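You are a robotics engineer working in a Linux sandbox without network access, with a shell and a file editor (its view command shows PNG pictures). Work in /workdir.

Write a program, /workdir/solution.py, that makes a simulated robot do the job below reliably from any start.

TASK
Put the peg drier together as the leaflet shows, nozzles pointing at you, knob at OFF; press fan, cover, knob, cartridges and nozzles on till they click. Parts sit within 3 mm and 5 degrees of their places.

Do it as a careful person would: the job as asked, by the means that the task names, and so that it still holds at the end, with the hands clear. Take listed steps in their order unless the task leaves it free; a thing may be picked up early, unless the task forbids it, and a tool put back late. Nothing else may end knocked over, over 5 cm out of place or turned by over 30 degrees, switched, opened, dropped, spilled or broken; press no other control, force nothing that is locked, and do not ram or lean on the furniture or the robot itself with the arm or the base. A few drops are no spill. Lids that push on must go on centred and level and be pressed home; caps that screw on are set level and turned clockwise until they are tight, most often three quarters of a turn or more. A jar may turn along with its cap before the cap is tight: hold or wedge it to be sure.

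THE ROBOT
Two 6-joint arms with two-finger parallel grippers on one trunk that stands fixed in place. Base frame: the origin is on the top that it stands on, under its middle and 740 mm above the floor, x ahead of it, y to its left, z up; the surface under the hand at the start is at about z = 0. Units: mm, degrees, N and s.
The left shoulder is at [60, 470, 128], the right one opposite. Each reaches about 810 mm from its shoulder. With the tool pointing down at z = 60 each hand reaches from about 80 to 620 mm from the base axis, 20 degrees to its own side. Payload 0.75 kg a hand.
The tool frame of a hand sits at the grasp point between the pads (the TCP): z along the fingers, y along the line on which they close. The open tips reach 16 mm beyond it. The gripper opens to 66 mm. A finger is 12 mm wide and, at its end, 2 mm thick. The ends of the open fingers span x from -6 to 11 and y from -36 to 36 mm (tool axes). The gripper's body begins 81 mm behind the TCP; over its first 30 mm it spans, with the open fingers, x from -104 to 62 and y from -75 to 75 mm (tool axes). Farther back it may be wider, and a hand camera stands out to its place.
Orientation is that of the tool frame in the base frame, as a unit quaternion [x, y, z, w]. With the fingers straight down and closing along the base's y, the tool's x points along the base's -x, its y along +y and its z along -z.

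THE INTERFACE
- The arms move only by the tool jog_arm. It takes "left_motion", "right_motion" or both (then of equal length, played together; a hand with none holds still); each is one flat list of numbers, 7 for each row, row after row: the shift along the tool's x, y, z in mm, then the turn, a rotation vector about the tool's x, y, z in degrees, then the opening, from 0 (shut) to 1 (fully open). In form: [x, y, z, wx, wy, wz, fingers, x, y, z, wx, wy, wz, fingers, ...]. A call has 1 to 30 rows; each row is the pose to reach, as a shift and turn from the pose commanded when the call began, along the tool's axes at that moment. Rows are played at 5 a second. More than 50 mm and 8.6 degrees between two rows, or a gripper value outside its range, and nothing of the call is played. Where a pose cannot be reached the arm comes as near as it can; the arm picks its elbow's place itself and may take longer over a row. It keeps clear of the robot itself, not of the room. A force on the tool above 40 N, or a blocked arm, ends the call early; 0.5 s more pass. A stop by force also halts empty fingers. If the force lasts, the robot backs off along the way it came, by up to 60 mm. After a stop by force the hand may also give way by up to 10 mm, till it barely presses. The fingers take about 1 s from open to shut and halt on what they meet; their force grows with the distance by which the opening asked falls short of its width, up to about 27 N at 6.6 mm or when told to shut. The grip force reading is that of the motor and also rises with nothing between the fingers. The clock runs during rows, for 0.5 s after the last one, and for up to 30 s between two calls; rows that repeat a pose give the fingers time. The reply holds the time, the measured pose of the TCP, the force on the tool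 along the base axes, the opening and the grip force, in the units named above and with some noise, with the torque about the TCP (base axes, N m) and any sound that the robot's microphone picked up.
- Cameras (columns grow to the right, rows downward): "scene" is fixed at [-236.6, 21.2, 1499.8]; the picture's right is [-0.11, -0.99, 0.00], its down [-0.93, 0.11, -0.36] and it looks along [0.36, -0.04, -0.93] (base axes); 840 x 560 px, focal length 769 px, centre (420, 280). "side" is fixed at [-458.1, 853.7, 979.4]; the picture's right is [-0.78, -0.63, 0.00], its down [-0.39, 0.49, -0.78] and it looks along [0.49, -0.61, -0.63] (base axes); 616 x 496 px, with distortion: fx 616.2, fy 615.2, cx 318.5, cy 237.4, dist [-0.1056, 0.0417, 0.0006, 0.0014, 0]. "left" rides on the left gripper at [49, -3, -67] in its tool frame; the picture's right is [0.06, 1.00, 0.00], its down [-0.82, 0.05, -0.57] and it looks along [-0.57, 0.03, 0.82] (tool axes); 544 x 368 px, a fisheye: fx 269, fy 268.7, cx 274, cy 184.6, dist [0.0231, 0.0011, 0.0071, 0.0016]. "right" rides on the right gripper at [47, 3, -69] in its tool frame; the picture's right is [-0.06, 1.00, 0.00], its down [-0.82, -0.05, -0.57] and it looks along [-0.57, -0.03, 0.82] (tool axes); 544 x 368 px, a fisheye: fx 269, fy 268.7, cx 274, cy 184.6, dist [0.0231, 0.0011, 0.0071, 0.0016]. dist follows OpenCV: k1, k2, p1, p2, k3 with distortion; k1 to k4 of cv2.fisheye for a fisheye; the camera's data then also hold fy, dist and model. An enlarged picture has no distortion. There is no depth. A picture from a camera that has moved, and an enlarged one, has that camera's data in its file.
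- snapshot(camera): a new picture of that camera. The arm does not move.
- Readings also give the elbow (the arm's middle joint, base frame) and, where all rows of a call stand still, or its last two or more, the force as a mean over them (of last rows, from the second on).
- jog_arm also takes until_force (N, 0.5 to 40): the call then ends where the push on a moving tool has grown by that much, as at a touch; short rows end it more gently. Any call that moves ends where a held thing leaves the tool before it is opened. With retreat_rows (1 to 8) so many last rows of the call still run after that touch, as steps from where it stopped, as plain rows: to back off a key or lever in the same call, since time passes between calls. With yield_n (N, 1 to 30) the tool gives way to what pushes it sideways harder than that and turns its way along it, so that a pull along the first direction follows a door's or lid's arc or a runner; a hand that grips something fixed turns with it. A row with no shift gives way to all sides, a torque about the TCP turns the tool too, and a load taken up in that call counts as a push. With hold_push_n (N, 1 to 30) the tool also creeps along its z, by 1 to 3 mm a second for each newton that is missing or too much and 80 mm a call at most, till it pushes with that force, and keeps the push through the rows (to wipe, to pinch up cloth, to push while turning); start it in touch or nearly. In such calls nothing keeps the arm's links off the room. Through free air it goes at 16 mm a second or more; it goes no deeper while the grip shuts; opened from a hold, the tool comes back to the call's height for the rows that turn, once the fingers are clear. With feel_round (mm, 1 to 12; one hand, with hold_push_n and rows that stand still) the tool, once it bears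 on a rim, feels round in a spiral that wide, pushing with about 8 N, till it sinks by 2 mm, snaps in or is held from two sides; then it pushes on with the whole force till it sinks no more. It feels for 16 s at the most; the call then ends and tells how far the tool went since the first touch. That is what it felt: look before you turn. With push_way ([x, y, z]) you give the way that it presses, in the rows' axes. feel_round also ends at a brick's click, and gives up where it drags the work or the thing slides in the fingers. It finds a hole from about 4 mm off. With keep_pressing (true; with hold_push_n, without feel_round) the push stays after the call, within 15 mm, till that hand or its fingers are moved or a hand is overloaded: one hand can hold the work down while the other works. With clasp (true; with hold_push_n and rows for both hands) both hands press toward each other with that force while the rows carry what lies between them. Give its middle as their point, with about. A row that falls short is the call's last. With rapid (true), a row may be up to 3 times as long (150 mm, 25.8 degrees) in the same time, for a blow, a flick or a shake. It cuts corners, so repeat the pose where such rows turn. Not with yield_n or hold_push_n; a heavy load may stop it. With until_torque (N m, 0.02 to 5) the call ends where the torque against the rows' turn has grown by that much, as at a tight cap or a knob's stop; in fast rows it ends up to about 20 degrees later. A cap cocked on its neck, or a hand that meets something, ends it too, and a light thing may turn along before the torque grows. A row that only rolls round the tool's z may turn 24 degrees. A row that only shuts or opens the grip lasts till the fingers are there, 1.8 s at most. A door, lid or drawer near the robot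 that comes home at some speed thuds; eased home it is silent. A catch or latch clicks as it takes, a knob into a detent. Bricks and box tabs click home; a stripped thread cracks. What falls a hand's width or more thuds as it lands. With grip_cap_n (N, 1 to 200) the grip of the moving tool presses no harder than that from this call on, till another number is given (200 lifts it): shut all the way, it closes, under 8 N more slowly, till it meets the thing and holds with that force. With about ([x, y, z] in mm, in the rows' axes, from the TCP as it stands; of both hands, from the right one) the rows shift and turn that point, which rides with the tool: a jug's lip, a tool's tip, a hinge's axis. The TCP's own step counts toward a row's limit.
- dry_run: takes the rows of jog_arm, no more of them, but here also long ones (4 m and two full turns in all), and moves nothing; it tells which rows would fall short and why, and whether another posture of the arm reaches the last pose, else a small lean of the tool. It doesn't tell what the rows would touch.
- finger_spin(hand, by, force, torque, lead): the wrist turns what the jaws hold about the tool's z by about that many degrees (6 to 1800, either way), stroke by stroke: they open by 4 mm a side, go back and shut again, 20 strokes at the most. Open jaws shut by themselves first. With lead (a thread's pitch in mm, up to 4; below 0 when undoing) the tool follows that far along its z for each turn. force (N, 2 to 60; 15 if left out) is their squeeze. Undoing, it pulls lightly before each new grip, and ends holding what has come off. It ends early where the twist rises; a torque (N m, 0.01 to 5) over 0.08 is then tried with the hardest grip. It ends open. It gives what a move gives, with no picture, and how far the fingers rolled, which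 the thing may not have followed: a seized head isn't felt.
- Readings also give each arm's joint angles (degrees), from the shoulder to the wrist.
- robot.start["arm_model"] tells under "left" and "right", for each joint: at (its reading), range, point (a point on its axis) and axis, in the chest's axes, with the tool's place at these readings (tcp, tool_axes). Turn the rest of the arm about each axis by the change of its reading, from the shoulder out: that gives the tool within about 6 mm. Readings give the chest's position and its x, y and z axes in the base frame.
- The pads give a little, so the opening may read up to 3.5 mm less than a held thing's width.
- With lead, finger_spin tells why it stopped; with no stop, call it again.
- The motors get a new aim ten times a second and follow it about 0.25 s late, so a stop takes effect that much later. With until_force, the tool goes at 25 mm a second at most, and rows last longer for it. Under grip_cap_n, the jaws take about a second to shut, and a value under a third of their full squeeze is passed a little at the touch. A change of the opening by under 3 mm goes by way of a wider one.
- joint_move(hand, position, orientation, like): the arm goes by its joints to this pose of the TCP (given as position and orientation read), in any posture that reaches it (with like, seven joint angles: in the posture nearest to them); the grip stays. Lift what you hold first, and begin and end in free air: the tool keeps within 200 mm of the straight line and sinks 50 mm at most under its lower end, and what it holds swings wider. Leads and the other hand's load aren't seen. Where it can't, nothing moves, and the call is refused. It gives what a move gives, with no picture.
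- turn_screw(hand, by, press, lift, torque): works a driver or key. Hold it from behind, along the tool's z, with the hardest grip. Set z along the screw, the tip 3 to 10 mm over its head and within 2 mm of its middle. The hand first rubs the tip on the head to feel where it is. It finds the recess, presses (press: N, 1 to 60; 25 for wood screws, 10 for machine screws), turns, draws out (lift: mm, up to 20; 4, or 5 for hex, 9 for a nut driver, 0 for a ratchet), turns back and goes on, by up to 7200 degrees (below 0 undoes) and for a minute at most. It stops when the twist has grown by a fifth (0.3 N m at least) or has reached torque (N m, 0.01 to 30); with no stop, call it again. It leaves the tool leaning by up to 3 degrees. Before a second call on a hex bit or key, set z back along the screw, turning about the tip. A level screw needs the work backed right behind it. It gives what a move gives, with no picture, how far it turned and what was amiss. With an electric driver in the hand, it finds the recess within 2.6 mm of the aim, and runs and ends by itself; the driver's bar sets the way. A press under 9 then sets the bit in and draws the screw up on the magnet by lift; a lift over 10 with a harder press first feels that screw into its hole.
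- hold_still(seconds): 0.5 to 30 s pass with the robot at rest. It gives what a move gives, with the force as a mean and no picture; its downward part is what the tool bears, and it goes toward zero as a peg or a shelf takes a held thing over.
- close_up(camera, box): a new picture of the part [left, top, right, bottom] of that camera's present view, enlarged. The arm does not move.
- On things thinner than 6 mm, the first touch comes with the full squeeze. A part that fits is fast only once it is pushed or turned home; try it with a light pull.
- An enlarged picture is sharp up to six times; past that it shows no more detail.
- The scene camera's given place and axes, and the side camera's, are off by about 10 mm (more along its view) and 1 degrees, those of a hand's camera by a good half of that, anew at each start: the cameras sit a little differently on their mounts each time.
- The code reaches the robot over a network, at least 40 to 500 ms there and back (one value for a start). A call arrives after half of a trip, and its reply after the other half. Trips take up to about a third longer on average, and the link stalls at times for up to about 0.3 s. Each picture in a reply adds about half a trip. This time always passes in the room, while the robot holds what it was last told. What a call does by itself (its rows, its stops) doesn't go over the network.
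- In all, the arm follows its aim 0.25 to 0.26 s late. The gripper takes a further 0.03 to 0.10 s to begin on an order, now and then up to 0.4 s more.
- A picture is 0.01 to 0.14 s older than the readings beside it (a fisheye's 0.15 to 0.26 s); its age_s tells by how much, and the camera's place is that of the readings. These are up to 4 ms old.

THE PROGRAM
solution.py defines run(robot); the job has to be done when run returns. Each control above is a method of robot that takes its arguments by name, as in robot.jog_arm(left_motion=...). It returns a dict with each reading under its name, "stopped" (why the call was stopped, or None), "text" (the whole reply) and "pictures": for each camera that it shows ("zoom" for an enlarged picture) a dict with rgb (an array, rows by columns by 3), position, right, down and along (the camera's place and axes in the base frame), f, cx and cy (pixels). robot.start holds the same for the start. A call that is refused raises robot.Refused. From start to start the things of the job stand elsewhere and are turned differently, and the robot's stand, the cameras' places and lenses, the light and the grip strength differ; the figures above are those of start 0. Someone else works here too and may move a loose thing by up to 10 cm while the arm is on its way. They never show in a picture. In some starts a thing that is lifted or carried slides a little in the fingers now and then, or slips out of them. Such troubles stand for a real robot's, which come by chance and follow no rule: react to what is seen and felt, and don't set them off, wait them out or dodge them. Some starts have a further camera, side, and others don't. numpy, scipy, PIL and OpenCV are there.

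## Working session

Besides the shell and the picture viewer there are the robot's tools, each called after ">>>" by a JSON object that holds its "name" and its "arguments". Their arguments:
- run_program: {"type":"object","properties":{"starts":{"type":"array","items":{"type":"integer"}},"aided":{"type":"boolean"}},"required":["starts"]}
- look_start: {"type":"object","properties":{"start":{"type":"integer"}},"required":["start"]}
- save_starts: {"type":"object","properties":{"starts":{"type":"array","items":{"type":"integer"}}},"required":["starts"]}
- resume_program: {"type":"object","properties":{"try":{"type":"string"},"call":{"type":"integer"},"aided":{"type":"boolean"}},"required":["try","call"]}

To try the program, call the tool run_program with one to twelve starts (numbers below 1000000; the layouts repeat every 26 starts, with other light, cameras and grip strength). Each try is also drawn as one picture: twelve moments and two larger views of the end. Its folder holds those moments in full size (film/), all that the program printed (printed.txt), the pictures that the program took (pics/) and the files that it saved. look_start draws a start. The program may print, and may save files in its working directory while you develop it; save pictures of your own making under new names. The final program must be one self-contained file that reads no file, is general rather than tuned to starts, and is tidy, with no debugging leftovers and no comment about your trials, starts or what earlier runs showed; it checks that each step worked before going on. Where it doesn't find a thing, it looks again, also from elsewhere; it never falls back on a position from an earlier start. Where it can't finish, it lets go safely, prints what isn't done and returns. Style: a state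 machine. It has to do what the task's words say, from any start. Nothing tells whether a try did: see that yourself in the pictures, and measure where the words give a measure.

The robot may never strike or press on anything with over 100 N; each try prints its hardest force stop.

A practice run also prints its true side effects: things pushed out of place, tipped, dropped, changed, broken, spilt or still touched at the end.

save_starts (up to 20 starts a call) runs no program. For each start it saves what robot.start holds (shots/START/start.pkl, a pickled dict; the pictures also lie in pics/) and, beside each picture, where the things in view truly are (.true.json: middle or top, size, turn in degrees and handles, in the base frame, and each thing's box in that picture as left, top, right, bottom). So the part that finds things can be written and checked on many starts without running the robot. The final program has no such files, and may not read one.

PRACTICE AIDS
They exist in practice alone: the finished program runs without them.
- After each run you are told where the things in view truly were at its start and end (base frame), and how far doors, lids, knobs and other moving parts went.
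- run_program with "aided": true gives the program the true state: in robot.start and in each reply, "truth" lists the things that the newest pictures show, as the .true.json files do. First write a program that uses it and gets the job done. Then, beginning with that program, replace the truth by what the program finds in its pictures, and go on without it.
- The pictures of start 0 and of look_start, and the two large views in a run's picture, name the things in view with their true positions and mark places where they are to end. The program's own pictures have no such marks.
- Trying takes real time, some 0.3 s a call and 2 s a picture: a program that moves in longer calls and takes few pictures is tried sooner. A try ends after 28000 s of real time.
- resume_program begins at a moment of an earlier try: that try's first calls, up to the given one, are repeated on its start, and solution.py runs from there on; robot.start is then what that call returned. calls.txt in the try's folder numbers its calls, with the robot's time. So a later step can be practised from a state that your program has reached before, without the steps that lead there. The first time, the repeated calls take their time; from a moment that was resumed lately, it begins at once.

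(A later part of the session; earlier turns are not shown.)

```bash
cd /workdir; cat src/h_job.py
```

```text
# ---------------------------------------------------------------- the job

UP = np.array([0, 0, 1.0])
MOST_SETBACKS = 40
MOST_MOVES = 90
MOST_STROKES = 8
MOST_CORRECTIONS = 2


class State(Enum):
    CALIBRATE = auto()
    SURVEY = auto()
    SEARCH = auto()
    PLAN = auto()
    TURN_BASE = auto()
    EXAMINE = auto()
    APPROACH = auto()
    PICK = auto()
    SET_DOWN = auto()
    LINE_UP = auto()
    ENTER = auto()
    PRESS = auto()
    CHECK = auto()
    CORRECT = auto()
    RECOVER = auto()
    INSPECT = auto()
    GIVE_UP = auto()
    DONE = auto()


def halo(points, border):
    """The points, pushed out from their middle by a border."""
    return points + border * unit(points - (points.min(0) + points.max(0)) / 2)


def likeliest_offset(misses):
    """Where an opening most likely lies, given the offsets at which a part stood on its rim."""
    grid = np.array(list(product(np.arange(-3.6, 3.7, 0.3), repeat=2)))
    belief = np.exp(-norm(grid) / 1.1)
    for miss in misses:
        belief *= 1 - 0.92 * np.exp(-(norm(grid - miss) / 0.9) ** 4)
    return grid[(np.exp(-(norm(grid[:, None] - grid) / 0.8) ** 2) @ belief).argmax()]


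class Job:
    """The state machine: each state is the method of its name, and gives the next state."""

    def __init__(self, robot):
        self.robot, self.world = robot, World()
        self.arms = [Arm(robot, side) for side in SHOULDERS]
        self.planner = Planner(self.world, self.arms)
        self.rough_room = TRUNK + [CLUTTER]
        self.scene_error = np.eye(4)
        self.calibrated = False
        self.move, self.stroke, self.goal, self.misses = NO_MOVE, None, None, []
        self.setbacks = self.moves = self.strokes = self.searches = self.line_ups = self.checks = 0

    def run(self):
        state = State.CALIBRATE
        while state is not State.DONE:
            try:
                state = getattr(self, state.name.lower())()
            except (Setback, self.robot.Refused) as trouble:
                print(f"{state.name}: {trouble}")
                self.blame(state)
                state = State.RECOVER if self.setbacks < MOST_SETBACKS else State.GIVE_UP

    def blame(self, state):
        """Counts a setback, and makes the planner shun the pose of the hand at which it came."""
        arm, thing = self.move.arm, self.move.thing
        self.setbacks += 1
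        if state in (State.APPROACH, State.PICK):
            self.planner.failures.append((arm, thing.pose @ HOLDS[thing.model].grasps[self.move.choice]))
        elif State.SET_DOWN.value <= state.value <= State.CORRECT.value:
            self.planner.failures.append((arm, self.tool_for(0)))

    # -------- moving and looking

    def obstacles(self, arm):
        others = [solid for other in self.arms if other is not arm for solid in other.solids()]
        return (self.rough_room or self.world.obstacles()) + others

    def travel(self, arm, joints):
        arm.travel(joints, self.obstacles(arm))

    def stow(self, but=None):
        for arm in sorted(self.arms, key=lambda arm: -arm.tool[Z, 3]):
            if arm is not but and np.abs(arm.joints - STOWED).max() > 5:
                self.travel(arm, STOWED)

    def overview(self):
        self.stow()
        view = scene_view(self.robot)
        view.pose, view.screens = self.scene_error @ view.pose, [solid for arm in self.arms for solid in arm.solids()]
        return view

    def look(self, arm, points, subject):
        """A picture from the hand's camera, in which all things but the subject may block the sight."""
        view = arm.look(points)
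        view.screens += self.world.things([subject])
        if arm.held and arm.held is not subject:
            view.screens += arm.carried.solids()
        return view

    def sight(self, arm, thing):
        """Measures a resting part with the hand's camera; forgets it if it is not there."""
        view, model = self.look(arm, halo(thing.corners, 22), thing), thing.model
        guesses = [thing.pose]
        if view.pose[Z, Z] < -0.4:
            turns = turn(Z, np.arange(-16, 17, 8.0) if model.period or not thing.upright else [0])
            guesses += search(view, model, shift(*thing.middle) @ turns @ shift(*-thing.middle) @ thing.pose, 20)[:1]
        pose, agreement = best_of(fit([view], model, guess, play_of(thing), 4, tries=6) for guess in guesses)
        if agreement < 0.55 or likeness(view, Thing(model, pose)) < 0.4:
            self.world.forget(thing)
            raise Setback(f"the {model.name} is not where it was")
        thing.pose, thing.examined = pose, True

    def measure_held(self, arm):
        """Measures how the part sits between the fingers, searching widely if it has slid."""
        model = arm.held.model
        if arm.opening < HOLDS[model].widths.min() - 8:
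            raise Setback(f"the {model.name} slipped out")
        agreement = self.fit_held(arm, 10, [(0, 0)], [1.5, 2, 1.5, 0.5, 1.2, 0.8], 4)
        if agreement < 0.8:
            grasp, slips = arm.grasp, product(range(-36, 37, 9), np.array([0, -0.1, 0.1, -0.2, 0.2]) * model.height)
            self.fit_held(arm, 35, slips, [6, 2, 6, 1, 8, 6], 8)
            better = self.fit_held(arm, 10, [(0, 0)], [3, 2, 3, 0.5, 3, 2], 4)
            arm.grasp, agreement = best_of([(grasp, agreement + 0.08), (arm.grasp, better)])
        if agreement < 0.55:
            raise Setback(f"the {model.name} does not show in the hand")

    def fit_held(self, arm, border, slips, spread, reach):
        """Fits the held part to a new picture, starting from each slip: a turn in the pads and a slide along it."""
        view = arm.look(halo(arm.carried.corners, border))
        pad = arm.tool @ shift(z=PAD)
        guesses = [pad @ turn(Y, angle) @ inv(pad) @ arm.carried.pose @ shift(z=slide) for angle, slide in slips]
        pose, agreement = best_of(fit([view], arm.held.model, guess, spread, reach, pad, 1 + 5 // len(guesses))
                                  for guess in guesses)
        arm.grasp = inv(arm.tool) @ pose
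        return agreement

    def measure_base(self, arm, point):
        """The base's pose as the hand's camera sees it round a point."""
        base, pivot = self.world.base, shift(point[X], point[Y], DECK)
        view = self.look(arm, np.vstack([carry(pivot, ring(115)), point + ring(40)]), base)
        pose, agreement = fit([view], BASE, base.pose, [3, 3, 0.4, 0.2, 0.2, 0.8], 4, pivot)
        if agreement < 0.75:
            pose, agreement = best_of([(pose, agreement + 0.1),
                                       fit([view], BASE, base.pose, [15, 15, 0.4, 0.2, 0.2, 5], 14, pivot, 15)])
        if agreement < 0.65:
            raise Setback("the base is not where it was")
        if agreement > 0.85 or norm(motion_of(inv(base.pose) @ pose) * [1, 1, 0, 0, 0, 2]) > 4:
            base.pose = level(pose, DECK)
        return pose

    def measure_seat(self, arm, seat):
        """The base's pose, bent so that the seat's opening lies where the hand's camera sees it."""
        world = self.world
        spot = world.base.pose @ shift(*place_of(seat.pose)[:2])
        mouth = shift(z=seat.pose[Z, 3] + seat.entry) @ spot
        if seat.model not in (TUBE, NOZZLE):
            return self.measure_base(arm, place_of(mouth))
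        model, guess, tilt = (COLLAR, spot, 0.1) if seat.model is TUBE else (TUBE, shift(z=-20) @ spot, 0.6)
        view = arm.look(carry(mouth, np.vstack([ring(40, 10), ring(40, -30)])))
        view.screens += arm.carried.solids() + world.beside(spot)
        pose, agreement = fit([view], model, guess, [4, 4, 0.3, tilt, tilt, 0.1], 6, mouth, 12)
        if agreement < 0.55:
            raise Setback(f"the seat for the {seat.model.name} is not where it was")
        return pose @ inv(guess) @ world.base.pose

    def askew(self, degrees):
        """Whether the base's front looks past the robot by more than this."""
        return abs(wrap(yaw_of(self.world.base.pose) - FACING)) > degrees

    def height(self):
        """How far the held part is above its seat."""
        return self.move.arm.carried.pose[Z, 3] - self.goal[Z, 3]

    def offset(self):
        """How far the held part is beside its seat."""
        return (place_of(self.move.arm.carried.pose) - place_of(self.goal))[:2]

    def tool_for(self, height, offset=(0, 0)):
        """The tool's pose that holds the part so far above and beside its goal."""
        return shift(*offset, height) @ self.goal @ inv(self.move.arm.grasp)

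    def touch_down(self, arm, height):
        """Lowers the held part in small steps till it bears on something near this height, or is well past it."""
        stalls = 0
        while self.height() > height - 5 and stalls < np.clip(2 + (self.height() - height) // 2, 2, 4):
            before = self.height()
            arm.lower(1.5)
            stalls = stalls + 1 if before - self.height() < 0.5 else 0

    def take(self, arm, thing, choice):
        """Moves the open hand onto a part and shuts it."""
        hold = HOLDS[thing.model]
        tool = thing.pose @ hold.grasps[choice]
        arm.line(tool @ shift(z=-36), 10)
        arm.home_in(tool @ shift(z=-16), PAD_POINT, tool[:3, Z], 1.0)
        arm.ease(tool @ shift(z=-8), PAD_POINT)
        arm.ease(tool, PAD_POINT)
        arm.set_grip(0)
        if abs(arm.opening + 1.5 - hold.widths[choice[1]]) > 4:
            thing.examined = False
            raise Setback(f"the fingers did not shut on the {thing.model.name}")
        pad = shift(z=PAD)
        slip = motion_of(inv(arm.tool @ pad) @ tool @ pad) * [1, 0, 1, 0, 1, np.isfinite(hold.widths).all()]
        arm.grasp = pad @ pose_of(slip) @ inv(pad) @ inv(hold.grasps[choice])
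        arm.held = self.world.in_hand = thing
        self.world.loose.remove(thing)

    def let_go(self, arm, pose):
        """Opens the hand while it still bears down lightly, and draws it back from the part, which stays at the pose."""
        thing, hold = arm.held, HOLDS[arm.held.model]
        arm.press(arm.tool, place_of(arm.grasp), 3)
        arm.set_grip(hold.opening)
        self.drop_claim(arm)
        thing.pose = pose
        self.world.loose.append(thing)
        arm.line(arm.tool @ shift(z=-hold.back), 9)

    def drop_claim(self, arm):
        arm.held, self.world.in_hand = None, None

    # -------- states: finding out

    def calibrate(self):
        """Finds the base, and corrects both arms and the scene camera by looking at it."""
        world, sightings = self.world, {}
        for arm in self.arms:
            arm.take_aim(arm.command)
        view = self.overview()
        seen = find_base(view)
        world.base.pose = level(seen, DECK)
        world.find_fixtures(view)
        self.rough_room = TRUNK + [CLUTTER] + [solid.grown(25) for solid in world.walls() + world.leaflet.solids()]
        for arm in self.arms:
            self.stow(but=arm)
            for joints in calibration_postures(arm, place_of(world.base.pose), self.obstacles(arm)):
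                self.travel(arm, joints)
                close = arm.look(world.base.corners)
                radius = 70 if len(sightings.get(arm, ())) < 2 else 30
                guess = search(close, BASE, world.base.pose @ turn(Z, np.arange(-10, 11, 2.0)), radius)[0]
                pose, agreement = fit([close], BASE, guess, [20, 20, 20, 5, 5, 5], 10, tries=10)
                if agreement > 0.6:
                    sightings.setdefault(arm, []).append((arm.joints - arm.offsets, inv(close.pose) @ pose))
                    misfits = adjust(sightings, world.base)
        if min(len(sightings.get(arm, ())) for arm in self.arms) < 5 or np.sort(misfits)[-2] > 2.5:
            raise Setback("the sightings of the base do not agree")
        self.scene_error = world.base.pose @ inv(seen) @ self.scene_error
        self.calibrated = True
        return State.SURVEY

    def survey(self):
        """Finds everything from above."""
        world, view = self.world, self.overview()
        world.follow_base(view)
        if self.rough_room:
            world.find_fixtures(view)
        world.review(view)
        world.find_parts(view)
        return State.SEARCH

    def search(self):
        """Looks over the table with the hands' cameras for the parts that the scene camera does not show."""
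        world = self.world
        self.rough_room = world.obstacles() + [CLUTTER]
        places = [place_of(world.base.pose)] + [np.array([x, y, 0.0]) for y in (-420, -140, 140, 420) for x in (130, 380, 590)]
        for place in [thing.middle for thing in world.refuted[-1:]] + places:
            if not any(world.missing(model) > 0 for model in HOLDS):
                break
            for arm in sorted(self.arms, key=lambda arm: norm(place_of(arm.foot) - place)):
                self.stow(but=arm)
                postures, leans = viewpoints(arm, place, 400 - 40 * (self.searches % 3), self.obstacles(arm))
                if len(postures):
                    self.travel(arm, postures[(leans + 0.1 * norm(postures - arm.joints)).argmin()])
                    world.find_parts(arm.look(place + ring(230)))
                    break
        self.searches += 1
        self.rough_room = None
        return State.PLAN

    def plan(self):
        """Chooses what to do next."""
        world = self.world
        self.moves, self.line_ups, self.checks, self.misses = self.moves + 1, 0, 0, []
        step = next((step for step in world.steps if not all(seat.filled for seat in step)), None)
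        if self.moves > MOST_MOVES:
            return State.GIVE_UP
        if world.in_hand:
            self.move = self.planner.put_away(self.move)
            return State.GIVE_UP if self.move is NO_MOVE else State.SET_DOWN
        collars_free = not any(thing.model is TRAY for thing in world.seated)
        if self.askew(8 if self.strokes and not world.seated else 20) and collars_free and self.strokes < MOST_STROKES:
            move, self.stroke = self.planner.next_for_base()
            if self.stroke:
                return State.TURN_BASE
            if move is NO_MOVE:
                self.strokes += 3
                raise Setback("there is no way to turn the base")
        elif step is None:
            return State.INSPECT
        else:
            move = self.planner.next_move(step)
        if move is NO_MOVE:
            self.setbacks += MOST_SETBACKS // 8
            world.doubt(step[0].model)
            raise Setback(f"no {step[0].model.name} can be brought to its place")
        self.move = move
        self.stow(but=move.arm)
        return State.APPROACH if move.thing.upright or move.thing.examined else State.EXAMINE

    def examine(self):
        """Finds out from two sides how a part lies."""
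        arm, thing, views = self.move.arm, self.move.thing, []
        thing.examined = True
        postures = viewpoints(arm, thing.middle, 190 + thing.model.radius, self.obstacles(arm), 15)[0]
        ways, last = unit(place_of(arm.tool_at(postures) @ arm.camera) - thing.middle), UP
        for apart in (0.0, 0.6) if len(postures) else ():
            chosen = (200 * np.abs(norm(ways - last) - apart) + 0.2 * norm(postures - arm.joints)).argmin()
            self.travel(arm, postures[chosen])
            views, last = views + [self.look(arm, thing.middle + ring(thing.model.radius + 45), thing)], ways[chosen]
        if views:
            guesses = [thing] + [guess for view in views for _, guess in
                                 self.world.explanations(view, thing.model, view.pixels(thing.middle), [])]
            pose, agreement = best_of(fit(views, thing.model, guess.pose, [8, 8, 6, 6, 6, 10], 4, tries=2) for guess in guesses)
            if agreement * max(likeness(view, Thing(thing.model, pose)) for view in views) < 0.45:
                self.world.forget(thing)
                raise Setback(f"the {thing.model.name} is not where it was")
            thing.pose = squared(thing.model, pose)
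        return State.PLAN

    # -------- states: handling

    def turn_base(self):
        """Grips two opposite collars and takes the base along its path, pulling the harder the more it lags."""
        (path, tools), self.strokes = self.stroke, self.strokes + 1
        self.stow(but=self.arms[0])
        for arm in self.arms:
            arm.grip = COLLAR_OPENING / FULL_OPENING
            self.travel(arm, arm.solve(tools[arm][0]))
            tool = level(self.measure_base(arm, place_of(tools[arm][1])), DECK) @ inv(path[0]) @ tools[arm][1]
            if norm(place_of(tool) - place_of(tools[arm][1])) > 20:
                raise Setback("the base is not where it was")
            arm.line(shift(z=28) @ tool, 10)
            arm.home_in(shift(z=6) @ tool, PAD_POINT, -UP, 1.0)
            arm.ease(shift(z=3) @ tool, PAD_POINT)
            arm.ease(tool, PAD_POINT)
            arm.set_grip(0)
        grips = {arm: inv(path[0]) @ arm.tool for arm in self.arms}
        pulls = {arm: np.array([0, 0, 2.0]) for arm in self.arms}
        for pose in [*path[1:], path[-1], path[-1]]:
            if any(abs(arm.opening - 32) > 4 for arm in self.arms):
                raise Setback("the fingers are not on the collars")
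            jog_together({arm: arm.drag(pose @ grips[arm], pulls[arm]) for arm in self.arms})
            self.world.base.pose = pose
            for arm in self.arms:
                pulls[arm][:2] = 0.8 * pulls[arm][:2] - 0.25 * arm.miss(pose @ grips[arm], PAD_POINT)[:2]
        for arm in self.arms:
            arm.play([arm.command_for(arm.joints, 0)])
        for arm in self.arms:
            arm.set_grip(COLLAR_OPENING)
            arm.line(shift(z=50) @ arm.tool, 8)
        return State.SURVEY

    def approach(self):
        """Brings the open hand before the part and looks at it."""
        arm, thing = self.move.arm, self.move.thing
        hold, planned = HOLDS[thing.model], thing.pose
        arm.grip = hold.opening / FULL_OPENING
        self.travel(arm, arm.solve(planned @ hold.grasps[self.move.choice] @ shift(z=-hold.back)))
        self.sight(arm, thing)
        return State.PICK if norm(motion_of(inv(planned) @ thing.pose)) < 12 else State.PLAN

    def pick(self):
        """Grips the part and lifts it."""
        arm = self.move.arm
        self.take(arm, self.move.thing, self.move.choice)
        arm.line(shift(z=45) @ arm.tool, 8)
        arm.clicked = False
        return State.LINE_UP if self.move.seat else State.SET_DOWN

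    def set_down(self):
        """Stands or lays the held part on the table."""
        arm, thing, self.goal = self.move.arm, self.move.thing, self.move.goal
        self.travel(arm, arm.solve(self.tool_for(40)))
        with suppress(Setback):
            self.measure_held(arm)
        arm.line(self.tool_for(14), 9)
        arm.ease(self.tool_for(5), place_of(arm.grasp))
        self.touch_down(arm, 0)
        self.let_go(arm, shift(*self.offset()) @ self.goal)
        self.sight(arm, thing)
        return State.PLAN

    def line_up(self):
        """Holds the part beside its seat and measures the one against the other."""
        arm, seat, world = self.move.arm, self.move.seat, self.world
        self.goal, self.line_ups = world.base.pose @ self.move.goal, self.line_ups + 1
        if self.line_ups > 3:
            raise Setback(f"the {seat.model.name} does not go home")
        posture, shown = self.peek(arm, seat)
        self.travel(arm, posture)
        self.measure_held(arm)
        if shown > 0.1:
            self.goal = self.measure_seat(arm, seat) @ self.move.goal
        arm.line(self.tool_for(seat.entry + 22), 10)
        return State.ENTER

    def peek(self, arm, seat):
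        """A posture over the seat, so far aside that the camera sees past the part, and the share of it that shows."""
        offsets = np.vstack([ring(distance, height, 12) for distance in (20, 35, 50, 75, 105) for height in (0, 45)])
        offsets = np.vstack([offsets, np.zeros(3)])
        tools = shift(*offsets.T) @ self.tool_for(seat.entry + 30)
        joints = arm.solve(tools)
        joints, tools, offsets = (each[slack(joints) > -2] for each in (joints, tools, offsets))
        if not len(joints):
            raise Setback(f"the {arm.side} arm cannot reach the seat")
        gaps = arm.gaps(joints, self.obstacles(arm), load=arm.load(), limit=12)
        edges = carry(self.goal, ring(16, seat.entry))
        if seat.model not in (TUBE, NOZZLE):
            edges = carry(self.world.base.pose, BASE.marks["bright"][:, :3])
            edges = edges[norm(edges - place_of(self.goal)).argsort()[:240:4]]
        in_hand = [solid.at(inv(arm.tool)) for solid in arm.fingers() + arm.carried.solids()]
        around = self.world.beside(self.goal)
        shown = np.array([arm.sees(carry(inv(tool), edges), in_hand + [solid.at(inv(tool)) for solid in around]).mean()
                          for tool in tools])
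        best = (gaps / 6 + 1.5 * np.sqrt(shown) + 6 * shown.clip(0, 0.2) - norm(offsets) / 120).argmax()
        return joints[best], shown[best]

    def enter(self):
        """Lowers the part into the seat's opening, trying beside it where it stands on the rim."""
        arm, entry, misses = self.move.arm, self.move.seat.entry, self.misses
        for _ in range(3 + self.line_ups):
            offset = likeliest_offset(misses)
            arm.ease(self.tool_for(entry + 16, offset), place_of(arm.grasp))
            if misses:
                self.measure_held(arm)
            arm.home_in(self.tool_for(entry, offset), place_of(arm.grasp), -UP, 0.35)
            self.touch_down(arm, entry)
            if self.height() < entry - 3 or arm.clicked:
                return State.PRESS
            misses.append(self.offset())
        arm.line(self.tool_for(entry + 30), 8)
        return State.LINE_UP

    def press(self):
        """Pushes the part down, harder where it does not give, till it clicks or is home."""
        arm, seat, force = self.move.arm, self.move.seat, 0
        offset = self.offset()
        while force < (28 if seat.clicks else 14) and not arm.clicked:
            before = self.height()
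            if force:
                arm.press(self.tool_for(before - 3.5, (offset + self.offset()) / 2), place_of(arm.grasp), force)
            else:
                arm.lower(3.5)
            if before - self.height() < 1:
                if not seat.clicks and force and self.height() < seat.slack:
                    break
                force += 5
        if not arm.clicked and self.height() > seat.slack:
            arm.line(self.tool_for(seat.entry + 30, self.offset()), 6)
            return State.LINE_UP
        return State.CHECK

    def check(self):
        """Lets go of the part and measures how it sits."""
        arm, thing, seat, home = self.move.arm, self.move.thing, self.move.seat, self.goal
        self.checks += 1
        if arm.held:
            self.let_go(arm, home)
        if seat.model in (NOZZLE, FILTER) and self.checks <= MOST_CORRECTIONS:
            self.face(arm, thing)
        view = self.look(arm, halo(thing.corners, 14), thing)
        pose, agreement = best_of(fit([view], seat.model, shift(z=height) @ home, [2, 2, 1, 2, 2, 4], 4, home, 6)
                                  for height in (0, seat.entry))
        thing.pose = pose if agreement > 0.5 else home
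        rise = (thing.corners - carry(home, seat.model.corners))[:, Z].max()
        shows_home = (agreement > 0.5 or seat.model is FAN) and abs(rise) < seat.slack and tilt_of(thing.pose) < 4.5
        if not (arm.clicked or shows_home):
            raise Setback(f"the {seat.model.name} does not sit in its place")
        twisted = seat.model in (KNOB, NOZZLE) and abs(wrap(yaw_of(thing.pose) - yaw_of(home))) > 2.5
        if self.checks <= MOST_CORRECTIONS and (twisted or seat.clicks and not arm.clicked):
            return State.CORRECT
        self.world.loose.remove(thing)
        seat.filled, arm.clicked = True, False
        return State.PLAN

    def face(self, arm, thing):
        """Moves the camera if it sees a nozzle from the side or the filter from above, where a turn hardly shows."""
        axis, bound = (X, 0.6) if thing.model is NOZZLE else (Z, 0.8)

        def blindness(tools):
            return np.abs(unit(place_of(tools @ arm.camera) - thing.middle) @ thing.pose[:3, axis]) / (1 - bound)

        if blindness(arm.tool) > bound / (1 - bound):
            postures = viewpoints(arm, thing.middle, 170, self.obstacles(arm), 15)[0]
            if len(postures):
                self.travel(arm, postures[(130 * blindness(arm.tool_at(postures)) + norm(postures - arm.joints)).argmin()])

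    def correct(self):
        """Grips the seated part again, to turn it to its heading and to press it home."""
        arm, thing, hold = self.move.arm, self.move.thing, HOLDS[self.move.thing.model]
        self.travel(arm, arm.solve(thing.pose @ hold.grasps[self.move.choice] @ shift(z=-hold.back)))
        self.take(arm, thing, self.move.choice)
        pivot = arm.carried.pose
        twist = pivot @ turn(Z, wrap(yaw_of(self.goal) - yaw_of(pivot))) @ inv(pivot)
        arm.press(twist @ arm.tool, place_of(arm.grasp), 3)
        return State.PRESS

    # -------- states: recovering and ending

    def recover(self):
        """Takes each hand back from whatever it touches."""
        for arm in self.arms:
            arm.settle()
            if arm.held and arm.clicked and self.line_ups:
                return State.CHECK
            if arm.held and arm.opening < HOLDS[arm.held.model].widths.min() - 8:
                self.drop_claim(arm)
            if not arm.held and arm.grip == 0:
                arm.set_grip(max(arm.opening + 15, COLLAR_OPENING))
            if not self.rough_room:
                arm.back_off(self.obstacles(arm))
        if self.checks and self.move.arm.clicked:
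            return State.CHECK
        return State.SURVEY if self.calibrated else State.CALIBRATE

    def inspect(self):
        """Takes the hands clear."""
        self.stow()
        print("Not done: turning the drier to the robot" if self.askew(20) else "The drier is put together.")
        return State.DONE

    def give_up(self):
        """Sets down what is held, takes the hands clear and tells what is not done."""
        for action in (self.recover, self.free_hand, self.stow):
            with suppress(Setback, self.robot.Refused):
                action()
        print("Not done:", ", ".join(seat.model.name for seat in self.world.seats if not seat.filled) or "turning the base")
        return State.DONE

    def free_hand(self):
        if self.world.in_hand:
            self.move = self.planner.put_away(self.move)
            if self.move is not NO_MOVE:
                self.set_down()


def run(robot):
    Job(robot).run()
```

```bash
cd /workdir; cat src/b_models.py src/e_survey.py
```

```text
# ---------------------------------------------------------------- shapes of the parts

def mark(points, across, sight=(-1.0, 1.0)):
    """Edge points on an upward face: place, way from strong to weak, face normal and range of sight."""
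    count = len(points)
    return np.hstack([points, across, np.tile([0, 0, 1.0], (count, 1)), np.tile(sight, (count, 1))])


def circle(x, y, z, radius, outward=1, sight=(-1.0, 1.0)):
    ways = ring(1.0, count=int(np.clip(2.5 * radius, 20, 44)))
    return mark([x, y, z] + radius * ways, outward * ways, sight)


def rectangle(x, y, z, half_x, half_y, outward=1, sight=(-1.0, 1.0), spacing=2.5):
    points, ways = [], []
    for side, (depth, length) in enumerate([(half_x, half_y), (half_y, half_x)] * 2):
        pose = shift(x, y, z) @ turn(Z, 90 * side)
        along = np.linspace(-0.85, 0.85, max(2, int(2 * length / spacing))) * length
        points += [carry(pose, [(depth, a, 0) for a in along])]
        ways += [outward * pose[:3, X]] * len(along)
    return mark(np.vstack(points), np.array(ways), sight)


def posed(pose, marks):
    spin = pose[:3, :3].T
    return np.hstack([carry(pose, marks[:, :3]), marks[:, 3:6] @ spin, marks[:, 6:9] @ spin, marks[:, 9:]])


class Model:
    """A thing's shape, with its origin under its middle: convex bodies, and edges that show on them.

    `shade` names the picture channel in which the outline shows; `marks` maps channels to further edges.
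    `period` is the turn after which it looks the same (0 if round). `lies` gives the ways it can lie on its
    side and `propped` the ways it may lean on something, each as a spin about its own axis and a tilt.
    """

    def __init__(self, name, shade, solids, period=360, lies=(), propped=(), **marks):
        self.name, self.shade, self.solids, self.period = name, shade, solids, period
        self.marks = {channel: np.vstack(edges) for channel, edges in marks.items()}
        self.corners = np.vstack([solid.corners for solid in solids])
        low, high = self.corners.min(0), self.corners.max(0)
        self.middle, self.height, self.radius = (low + high) / 2, high[Z], norm(high - low) / 2
        self.beads = np.vstack([solid.beads() for solid in solids])
        self.rests = [self.resting(turn(Y, tilt) @ turn(Z, spin)) for spin, tilt in [(0, 0), *lies, *propped]]
        self.lies = self.rests[1:1 + len(lies)]

    def resting(self, pose, floor=0.0, place=(0, 0)):
        """The pose moved so that the thing touches the floor with its middle over the place."""
        x, y = place - carry(pose, [self.middle])[0, :2]
        return shift(x, y, floor - carry(pose, self.corners)[:, Z].min()) @ pose


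def rounded_block(half_x, half_y, height, edge):
    cuts = [(a, b, c) for a, b, c in product((0, edge), repeat=3) if a + b + c == 2 * edge]
    return Solid([(i * (half_x - a), j * (half_y - b), height / 2 + k * (height / 2 - c))
                  for a, b, c in cuts for i, j, k in product((-1, 1), repeat=3)])


def nozzle_model():
    """A cup that tapers along a curve to a mouth, which looks along -y."""
    ahead, heights, leans, radii = np.array([(-0.4, 28.1, -1, 15.65), (0.9, 38.7, 11, 15.75), (3.15, 46.15, 18, 15.65),
                                             (7.5, 54.7, 24, 15), (13, 61.25, 42.5, 14.3), (19.8, 68.2, 42.5, 13.2),
                                             (30.15, 76.05, 51.6, 11.8)]).T
    poses = shift(0, -ahead, heights) @ turn(X, leans)
    rings = [carry(pose, ring(radius, count=24)) for pose, radius in zip(poses, radii)]
    solids = [lathe((16.62, 0), (16.62, 29.8))] + [Solid(np.vstack(pair)) for pair in zip(rings, rings[1:])]
    return Model("nozzle", "orange", solids, lies=[(11, 90), (169, 90), (270, 105)],
                 bright=[posed(poses[-1], circle(0, 0, 0.1, 8.87, -1))])


DECK = 62.0
SOCKETS = [(-120, 50), (-120, -50), (120, 50), (120, -50)]
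BAYS = [(-58.1, -4.5), (58.1, -4.5)]
WELL, PIN = (0, 45), (0, -52)
LABELS = np.array([(-30.5, -52, 0), (30.5, -52, 0), (0, -82.5, 0), (0, -21, 0)])


def base_model():
    """The base, with its origin on the deck and its front toward -y."""
    far, near = (0.2, 1), (-1, -0.25)
    solids = [block((-160, 160), (-95, 95), (-DECK, 0)), lathe((3, 0), (3, 10)).at(shift(*PIN))]
    edges = [rectangle(0, 0, 0, 160, 95, -1, (0.02, 1), 6), circle(*WELL, 0, 26.2, -1, far)]
    for x, y in SOCKETS:
        solids += [lathe((16.5, 0), (16.5, 7)).at(shift(x, y))]
        edges += [circle(x, y, 7, 16.5, 1, far), circle(x, y, 7, 13.3, -1, (-0.3, 1)), circle(x, y, 0, 16.5, -1, near)]
    for x, y in BAYS:
        solids += [block((x - 12, x + 12), (y - 18.5, y + 18.5), (0, 14))]
        edges += [rectangle(x, y, 14, 12, 18.5, 1, far, 4), rectangle(x, y, 14, 9.5, 15.5, -1, far, 4),
                  rectangle(x, y, 0, 12, 18.5, -1, near, 4)]
    return Model("base", None, solids, bright=edges)


def leaflet_model():
    """The leaflet on its wedge, with its origin under its lower edge."""
    face = shift(z=1) @ turn(X, 60)
    wedge = Solid([(x, y, z) for x in (-212, 212) for y, z in ((0, 0), (152, 265), (190, 265), (190, 0))])
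    cells = np.array([(x, 184.5, 0) for x in range(-95, 200, 8)])
    prints = [rectangle(101, 45.5, 0, 57.5, 34.3, -1, spacing=5), mark(cells, np.tile([0, 1, 0], (len(cells), 1)))]
    return Model("leaflet", None, [wedge], any=[posed(face, rectangle(0, 152, 0, 211.5, 152, spacing=12))],
                 bright=[posed(face, marks) for marks in prints])


def rack_model():
    places = (-90, -30, 30, 90)
    solids = [block((-120, 120), (-70, 73), (0, 8)), block((-120, 120), (13, 73), (8, 32))]
    solids += [lathe((11.5, 8), (11.5, 24)).at(shift(x, -40)) for x in places]
    return Model("rack", "wood", solids, bright=[circle(x, 43, 32, 14, -1) for x in places])


TABLE = Model("table", None, [block((-400, 400), (-600, 600), (-40, 0))],
              bright=[rectangle(0, 0, 0, 400, 600, spacing=12)])
LEAFLET, RACK, BASE = leaflet_model(), rack_model(), base_model()
COLLAR = Model("collar", None, [lathe((16.5, 0), (16.5, 7))], 0, teal=[circle(0, 0, 7, 16.5, -1, (0.15, 1))],
               bright=[circle(0, 0, 7, 13.3, -1, (-0.3, 1))])
FAN = Model("fan", "red", [lathe((21, 0), (21, 2.4)), lathe((6.9, 2.4), (6.9, 31), (6.2, 32))], 0, [(0, 116)])
FILTER = Model("filter", "any", [lathe((25.5, 0), (25.5, 26))], 0, [(0, 90)],
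               bright=[circle(0, 0, 24.8, 10.9), circle(0, 0, 26, 25.5, -1)])
COVER = Model("cover", "teal", [lathe((29.55, 0), (29.55, 23.7), (28.6, 24.6))], 0, [(0, 90)],
              bright=[circle(0, 0, 25, r + 1.15 * way, -way) for r in (6.9, 11.9, 16.9, 21.9) for way in (-1, 1)])
CARTRIDGE = Model("cartridge", "green", [rounded_block(9.05, 15.05, 40, 0.6)], 180, [(0, 90), (90, 90)],
                  bright=[posed(turn(Z, side) @ turn(X, 90), rectangle(0, z, 9, 10.5, 1.05, -1, (-0.7, 0.7)))
                          for side in (90, 270) for z in (21.3, 25.7, 30.0, 34.4)])
KNOB = Model("knob", "orange", [lathe((16.25, 0), (16.4, 16), (15.6, 19), (14.2, 20))], 360, [(0, 90)],
             orange=[rectangle(0, 8.3, 20, 1.65, 6.3, -1, spacing=0.8)])
TRAY = Model("tray", "teal", [block((-29, 29), (-85, 85), (0, 16))], 180,
             teal=[circle(0, y, 2, 17.5, -1) for y in (-50, 50)])
TUBE = Model("tube", "any", [lathe((12, 0), (13, 1.5), (13, 27)), lathe((21, 27), (21, 30)),
                             lathe((15.05, 30), (15.05, 145)), lathe((13.05, 145), (13.05, 160.2), (11, 162.5))],
             0, [(0, 93)], [(0, 65), (0, 115)], bright=[circle(0, 0, 163, 9.4, -1)])
NOZZLE = nozzle_model()


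@dataclass(eq=False)
class Thing:
    model: Model
    pose: np.ndarray
    examined: bool = False

    def solids(self):
        return [solid.at(self.pose) for solid in self.model.solids]

    @property
    def middle(self):
        return carry(self.pose, [self.model.middle])[0]

    @property
    def upright(self):
        return tilt_of(self.pose) < 10

    @property
    def corners(self):
        return carry(self.pose, self.model.corners)


def solids_of(things):
    return [solid for thing in things for solid in thing.solids()]


@dataclass(eq=False)
class Seat:
    """A part's place on the base; `entry` is how far above it the part first meets something."""
    model: Model
    pose: np.ndarray
    entry: float
    clicks: bool
    filled: bool = False

    @property
    def slack(self):
        """The height up to which a part that goes no deeper counts as home."""
        return min(0.6 * self.entry, 8)


def leaflet_steps():
    """The seats in the leaflet's order, grouped into steps within which the order is free."""
    return [[Seat(FAN, shift(*WELL, -20), 12.5, True)],
            [Seat(FILTER, shift(*WELL, -7), 6, False)],
            [Seat(COVER, shift(*WELL), 19, True)],
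            [Seat(CARTRIDGE, shift(*bay), 14, True) for bay in BAYS],
            [Seat(KNOB, shift(*PIN), 10, True)],
            [Seat(TRAY, shift(x), 7, False) for x in (-120, 120)],
            [Seat(TUBE, shift(*socket, -20), 27, False) for socket in SOCKETS],
            [Seat(NOZZLE, shift(*socket, 125), 18, True) for socket in SOCKETS]]


# ---------------------------------------------------------------- finding things

TRUNK = [lathe((30, 0), (30, 620)), block((-200, 60), (-105, 105), (590, 760))]
FEET = [lathe((58, 0), (58, 30))] + [
    solid.at(shift(x, y)) for x, y, _ in SHOULDERS.values()
    for solid in (lathe((105, 0), (105, 22)), lathe((80, 0), (80, 175)), block((-200, 0), (-50, 50), (0, 75)))]
FLOOR = block((-900, 1500), (-1200, 1500), (-60, -2))
WALLS = [block((400, 900), (-1200, 1500), (0, 1500)), block((-1200, 900), (-1000, -600), (0, 1500)),
         block((-900, 900), (640, 1500), (0, 300))]
CLUTTER = block((-300, 900), (-900, 1500), (-60, 170))
LEAST_MERIT = 0.45


def find_fixture(view, model, place, yaws, radius):
    """The pose of a large thing that stands within a radius of the place, turned by one of the angles."""
    coarse = view.part(np.array([(0, 0), view.size]), 0, 1 / 3)
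    guesses = search(view, model, shift(*place) @ turn(Z, yaws), radius, view.screens)[:4]
    pose, agreement = best_of(fit([coarse], model, guess, [10, 10, 0.3, 0.2, 0.2, 2], 8, tries=2) for guess in guesses)
    if agreement < 0.35:
        raise Setback(f"the {model.name} was not found")
    return level(pose, place[Z])


def find_base(view):
    """The base's pose as the view shows it; the white labels round the knob's pin tell its front."""
    guess = find_fixture(view, BASE, (320, 0, DECK), np.arange(0, 180, 3.0), 300)
    spots = np.vstack([LABELS + step for step in product(range(-6, 7, 2), range(-4, 5, 2), [0])])
    guess = max(guess @ turn(Z, np.array([0, 180])),
                key=lambda pose: sample(view.channel("bright"), view.pixels(carry(pose, spots))[None]).mean())
    return fit([view], BASE, guess, [10, 10, 20, 0.3, 0.3, 3], 4)[0]


def clues(view, shade):
    """The pixels that may belong to a part which shows in this shade."""
    if shade in HUES:
        return view.channel(shade) > 0.15
    slope = norm(np.dstack(np.gradient(view.channel("bright"))))
    return cv2.morphologyEx(np.uint8(slope > 0.03), cv2.MORPH_CLOSE, np.ones((9, 9))) & view.known > 0


def likeness(view, thing):
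    """How far the picture shows a part's outline, and its colour within, from 0 to 1."""
    points = outline(view, thing.model, thing.pose)[0]
    inside = view.silhouette(thing.solids()) & (view.known > 0)
    if not (len(points) and inside.any()):
        return 0.0
    shown = np.mean(view.shows(points) & ~view.hidden(points, view.screens, 1.5))
    if thing.model.shade in HUES:
        coloured = clues(view, thing.model.shade)[inside]
    else:
        coloured = (view.rgb[inside].mean(1) > 0.6) == (thing.model is TUBE)
    return np.sqrt(shown) * min(1.0, coloured.mean() / 0.6)


def play_of(thing, rise=1.5):
    """How far a resting part may be off a guess, along and about upright axes."""
    if thing.upright:
        return [8, 8, rise, 0.4, 0.4, 10 if thing.model.period else 0.1]
    return [8, 8, rise, 4, 4, 10]


def squared(model, pose):
    """The pose of a round part that lies or leans, spun so that its y axis is level."""
    if model.period or tilt_of(pose) < 10:
        return pose
    return pose @ turn(Z, np.degrees(np.arctan2(-pose[Z, Y], -pose[Z, X])))


class World:
    """What stands where."""

    def __init__(self):
        self.table, self.leaflet, self.rack, self.base = (Thing(model, None) for model in (TABLE, LEAFLET, RACK, BASE))
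        self.steps, self.loose, self.refuted, self.in_hand = leaflet_steps(), [], [], None
        self.seats = [seat for step in self.steps for seat in step]

    def at_seat(self, seat):
        return Thing(seat.model, self.base.pose @ seat.pose)

    @property
    def seated(self):
        return [self.at_seat(seat) for seat in self.seats if seat.filled]

    def beside(self, pose):
        """The solids of the parts that are seated elsewhere than over this pose."""
        return solids_of(thing for thing in self.seated if norm((thing.middle - place_of(pose))[:2]) > 55)

    def missing(self, model):
        wanted = sum(seat.model is model and not seat.filled for seat in self.seats)
        return wanted - sum(thing.model is model for thing in filter(None, [*self.loose, self.in_hand]))

    def forget(self, thing):
        self.loose.remove(thing)
        self.refuted.append(thing)

    def doubt(self, model):
        """Forgets the loose parts of one kind, and those of its colour, which may have been mixed up with them."""
        self.refuted += [thing for thing in self.loose if thing.model is model]
        self.loose = [thing for thing in self.loose if thing.model.shade != model.shade]

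    def walls(self):
        return [wall.at(self.table.pose) for wall in WALLS]

    def fixtures(self):
        return self.walls() + TRUNK + FEET + solids_of([self.leaflet, self.rack])

    def things(self, without=()):
        return solids_of(thing for thing in [self.base] + self.loose + self.seated if thing not in without)

    def obstacles(self, without=()):
        return [FLOOR] + self.fixtures() + self.things(without)

    def find_fixtures(self, view):
        arms = view.screens
        self.leaflet.pose = find_fixture(view, LEAFLET, (520, 0, 0), np.arange(-120, -59, 2.0), 200)
        self.rack.pose = find_fixture(view, RACK, (400, -300, 0), np.arange(0, 360, 4.0), 300)
        view.screens = arms + self.leaflet.solids() + FEET
        self.table.pose = find_fixture(view, TABLE, (320, -25, 0), np.arange(-3, 3.1, 0.5), 150)
        view.screens = arms

    def follow_base(self, view):
        """Finds the base anew unless it still stands where it stood."""
        pose, agreement = self.fit_base(view, self.base.pose)
        if agreement < 0.85:
            found = level(find_base(view), DECK)
            if self.seated and found[:3, X] @ self.base.pose[:3, X] < 0:
                found = found @ turn(Z, 180)
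            pose, agreement = best_of([(pose, agreement), self.fit_base(view, found)])
        if norm(motion_of(inv(self.base.pose) @ pose)) > 3:
            self.base.pose = level(pose, DECK)

    def fit_base(self, view, guess):
        arms = view.screens
        view.screens = arms + solids_of(Thing(seat.model, guess @ seat.pose) for seat in self.seats if seat.filled)
        found = fit([view], BASE, guess, [5, 5, 0.3, 0.1, 0.1, 2], 5)
        view.screens = arms
        return found

    def review(self, view):
        """Keeps the loose parts that the view hides, and those that it shows where a hand's camera saw them."""
        arms, kept = view.screens, []
        for thing in self.loose:
            view.screens = arms + TRUNK + self.leaflet.solids() + FEET + self.things([thing, self.base])
            near = view.part(view.pixels(thing.corners).clip(0, view.size), 30)
            points = carry(thing.pose, thing.model.beads[:, :3])
            pose, agreement = fit([near], thing.model, thing.pose, [4, 4, 0.3, 0.3, 0.3, 2], 6)
            hidden = np.mean(near.hidden(points, near.screens, 10) | ~near.shows(points)) > 0.5
            if hidden or thing.examined and agreement * likeness(near, Thing(thing.model, pose)) > 0.4:
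                kept.append(thing)
        self.loose, view.screens = kept, arms

    def floor_at(self, place, model):
        """The height of what a part would stand on there; tubes stand in the holes of the rack's ledge."""
        trays = solids_of(thing for thing in self.seated if thing.model is TRAY)
        tops = [solid for solid in self.rack.solids()[:1 if model is TUBE else 2] + self.base.solids()[:1] + trays
                if solid.heights(np.append(place[:2], solid.high[Z] - 3)).max() < 0]
        return max([solid.high[Z] for solid in tops], default=0.0)

    def onto_floor(self, view, model, pose):
        """The pose slid along the line of sight till the part rests on what is under it."""
        middle, corners = carry(pose, [model.middle])[0], carry(pose, model.corners)
        lowest = corners[:, Z].min()
        foot = corners[corners[:, Z] < lowest + 3].mean(0)
        for floor in (DECK + TRAY.height, DECK, 32, 8, 0):
            slide = view.point_at(view.pixels(middle), floor + middle[Z] - lowest) - middle
            if floor == 0 or abs(self.floor_at(foot + slide, model) - floor) < 3:
                return shift(*slide) @ pose

    def explanations(self, view, model, pixel, blanks):
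        """Yields the ways in which a part of this kind could rest at the pixel, each after its merit."""
        for index, rest in enumerate(model.rests):
            turns = turn(Z, np.arange(0, 360 if index else model.period + 1e-6, np.clip(500 / model.radius, 6, 15)))
            place = view.point_at(pixel, carry(rest, [model.middle])[0, Z])
            for guess in search(view, model, shift(*place[:2]) @ turns @ rest, model.radius + 8, blanks)[:3]:
                thing = Thing(model, search(view, model, self.onto_floor(view, model, guess)[None], 12, blanks)[0])
                near = view.part(view.pixels(thing.corners).clip(0, view.size), 30, 0.75)
                thing.pose, agreement = fit([near], model, thing.pose, play_of(thing, 6), 3, tries=2)
                merit = agreement * likeness(near, thing) * (1 if index == 0 else 0.9 if model.height > 35 else 0.6)
                thing.pose = squared(model, self.onto_floor(view, model, thing.pose))
                doubts = sum(other.model is model and norm(other.middle - thing.middle) < 12 for other in self.refuted)
                yield merit * 0.75 ** doubts, thing

    def find_parts(self, view):
        """Looks for the parts that are not yet accounted for, and adds them to the loose ones."""
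        room = view.silhouette([block((-390, 390), (-588, 588), (-1, 0)).at(self.table.pose)])
        for shade, anywhere in [(hue, True) for hue in ("teal", "green", "red", "orange")] + [("any", False), ("any", True)]:
            wanted = [model for model in HOLDS if model.shade == shade for _ in range(self.missing(model))]
            backdrop = self.leaflet.solids() + view.screens + FEET * (shade == "any")
            backdrop += [] if anywhere else solids_of([self.base, self.rack])
            finds = self.patches(view, wanted, clues(view, shade) & room, backdrop) if wanted else []
            merits = np.array([[find[model][0] for model in wanted] for find in finds]).reshape(len(finds), len(wanted))
            for row, column in zip(*linear_sum_assignment(merits, maximize=True)):
                if merits[row, column] > LEAST_MERIT:
                    self.loose.append(finds[row][wanted[column]][1])

    def patches(self, view, wanted, mask, backdrop):
        """For each patch of the mask that may be one of the wanted parts, its best explanation as each kind."""
        scale, arms = view.scale_at(view.point_at(view.size / 2, 0)), view.screens
        known = solids_of(self.loose + [thing for thing in self.seated if thing.model is not TRAY or TRAY in wanted])
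        mask, finds, sure = mask & ~view.silhouette(backdrop + known, 5 / scale), [], 0
        for _ in range(16):
            _, density, _, pixel = cv2.minMaxLoc(cv2.blur(np.float32(mask), (int(16 / scale) | 1,) * 2))
            if density < 0.3 or sure == len(wanted):
                break
            view.screens = arms + known
            find = {model: max(self.explanations(view, model, pixel, known), key=itemgetter(0))
                    for model in dict.fromkeys(wanted)}
            merit, thing = max(find.values(), key=itemgetter(0))
            if merit > LEAST_MERIT:
                finds, known, sure = finds + [find], known + thing.solids(), sure + (merit > 0.6)
                mask &= ~view.silhouette(thing.solids(), 6 / scale)
            else:
                mask &= cv2.circle(np.ones(mask.shape, np.uint8), pixel, int(22 / scale), 0, -1) > 0
        view.screens = arms
        return finds
```

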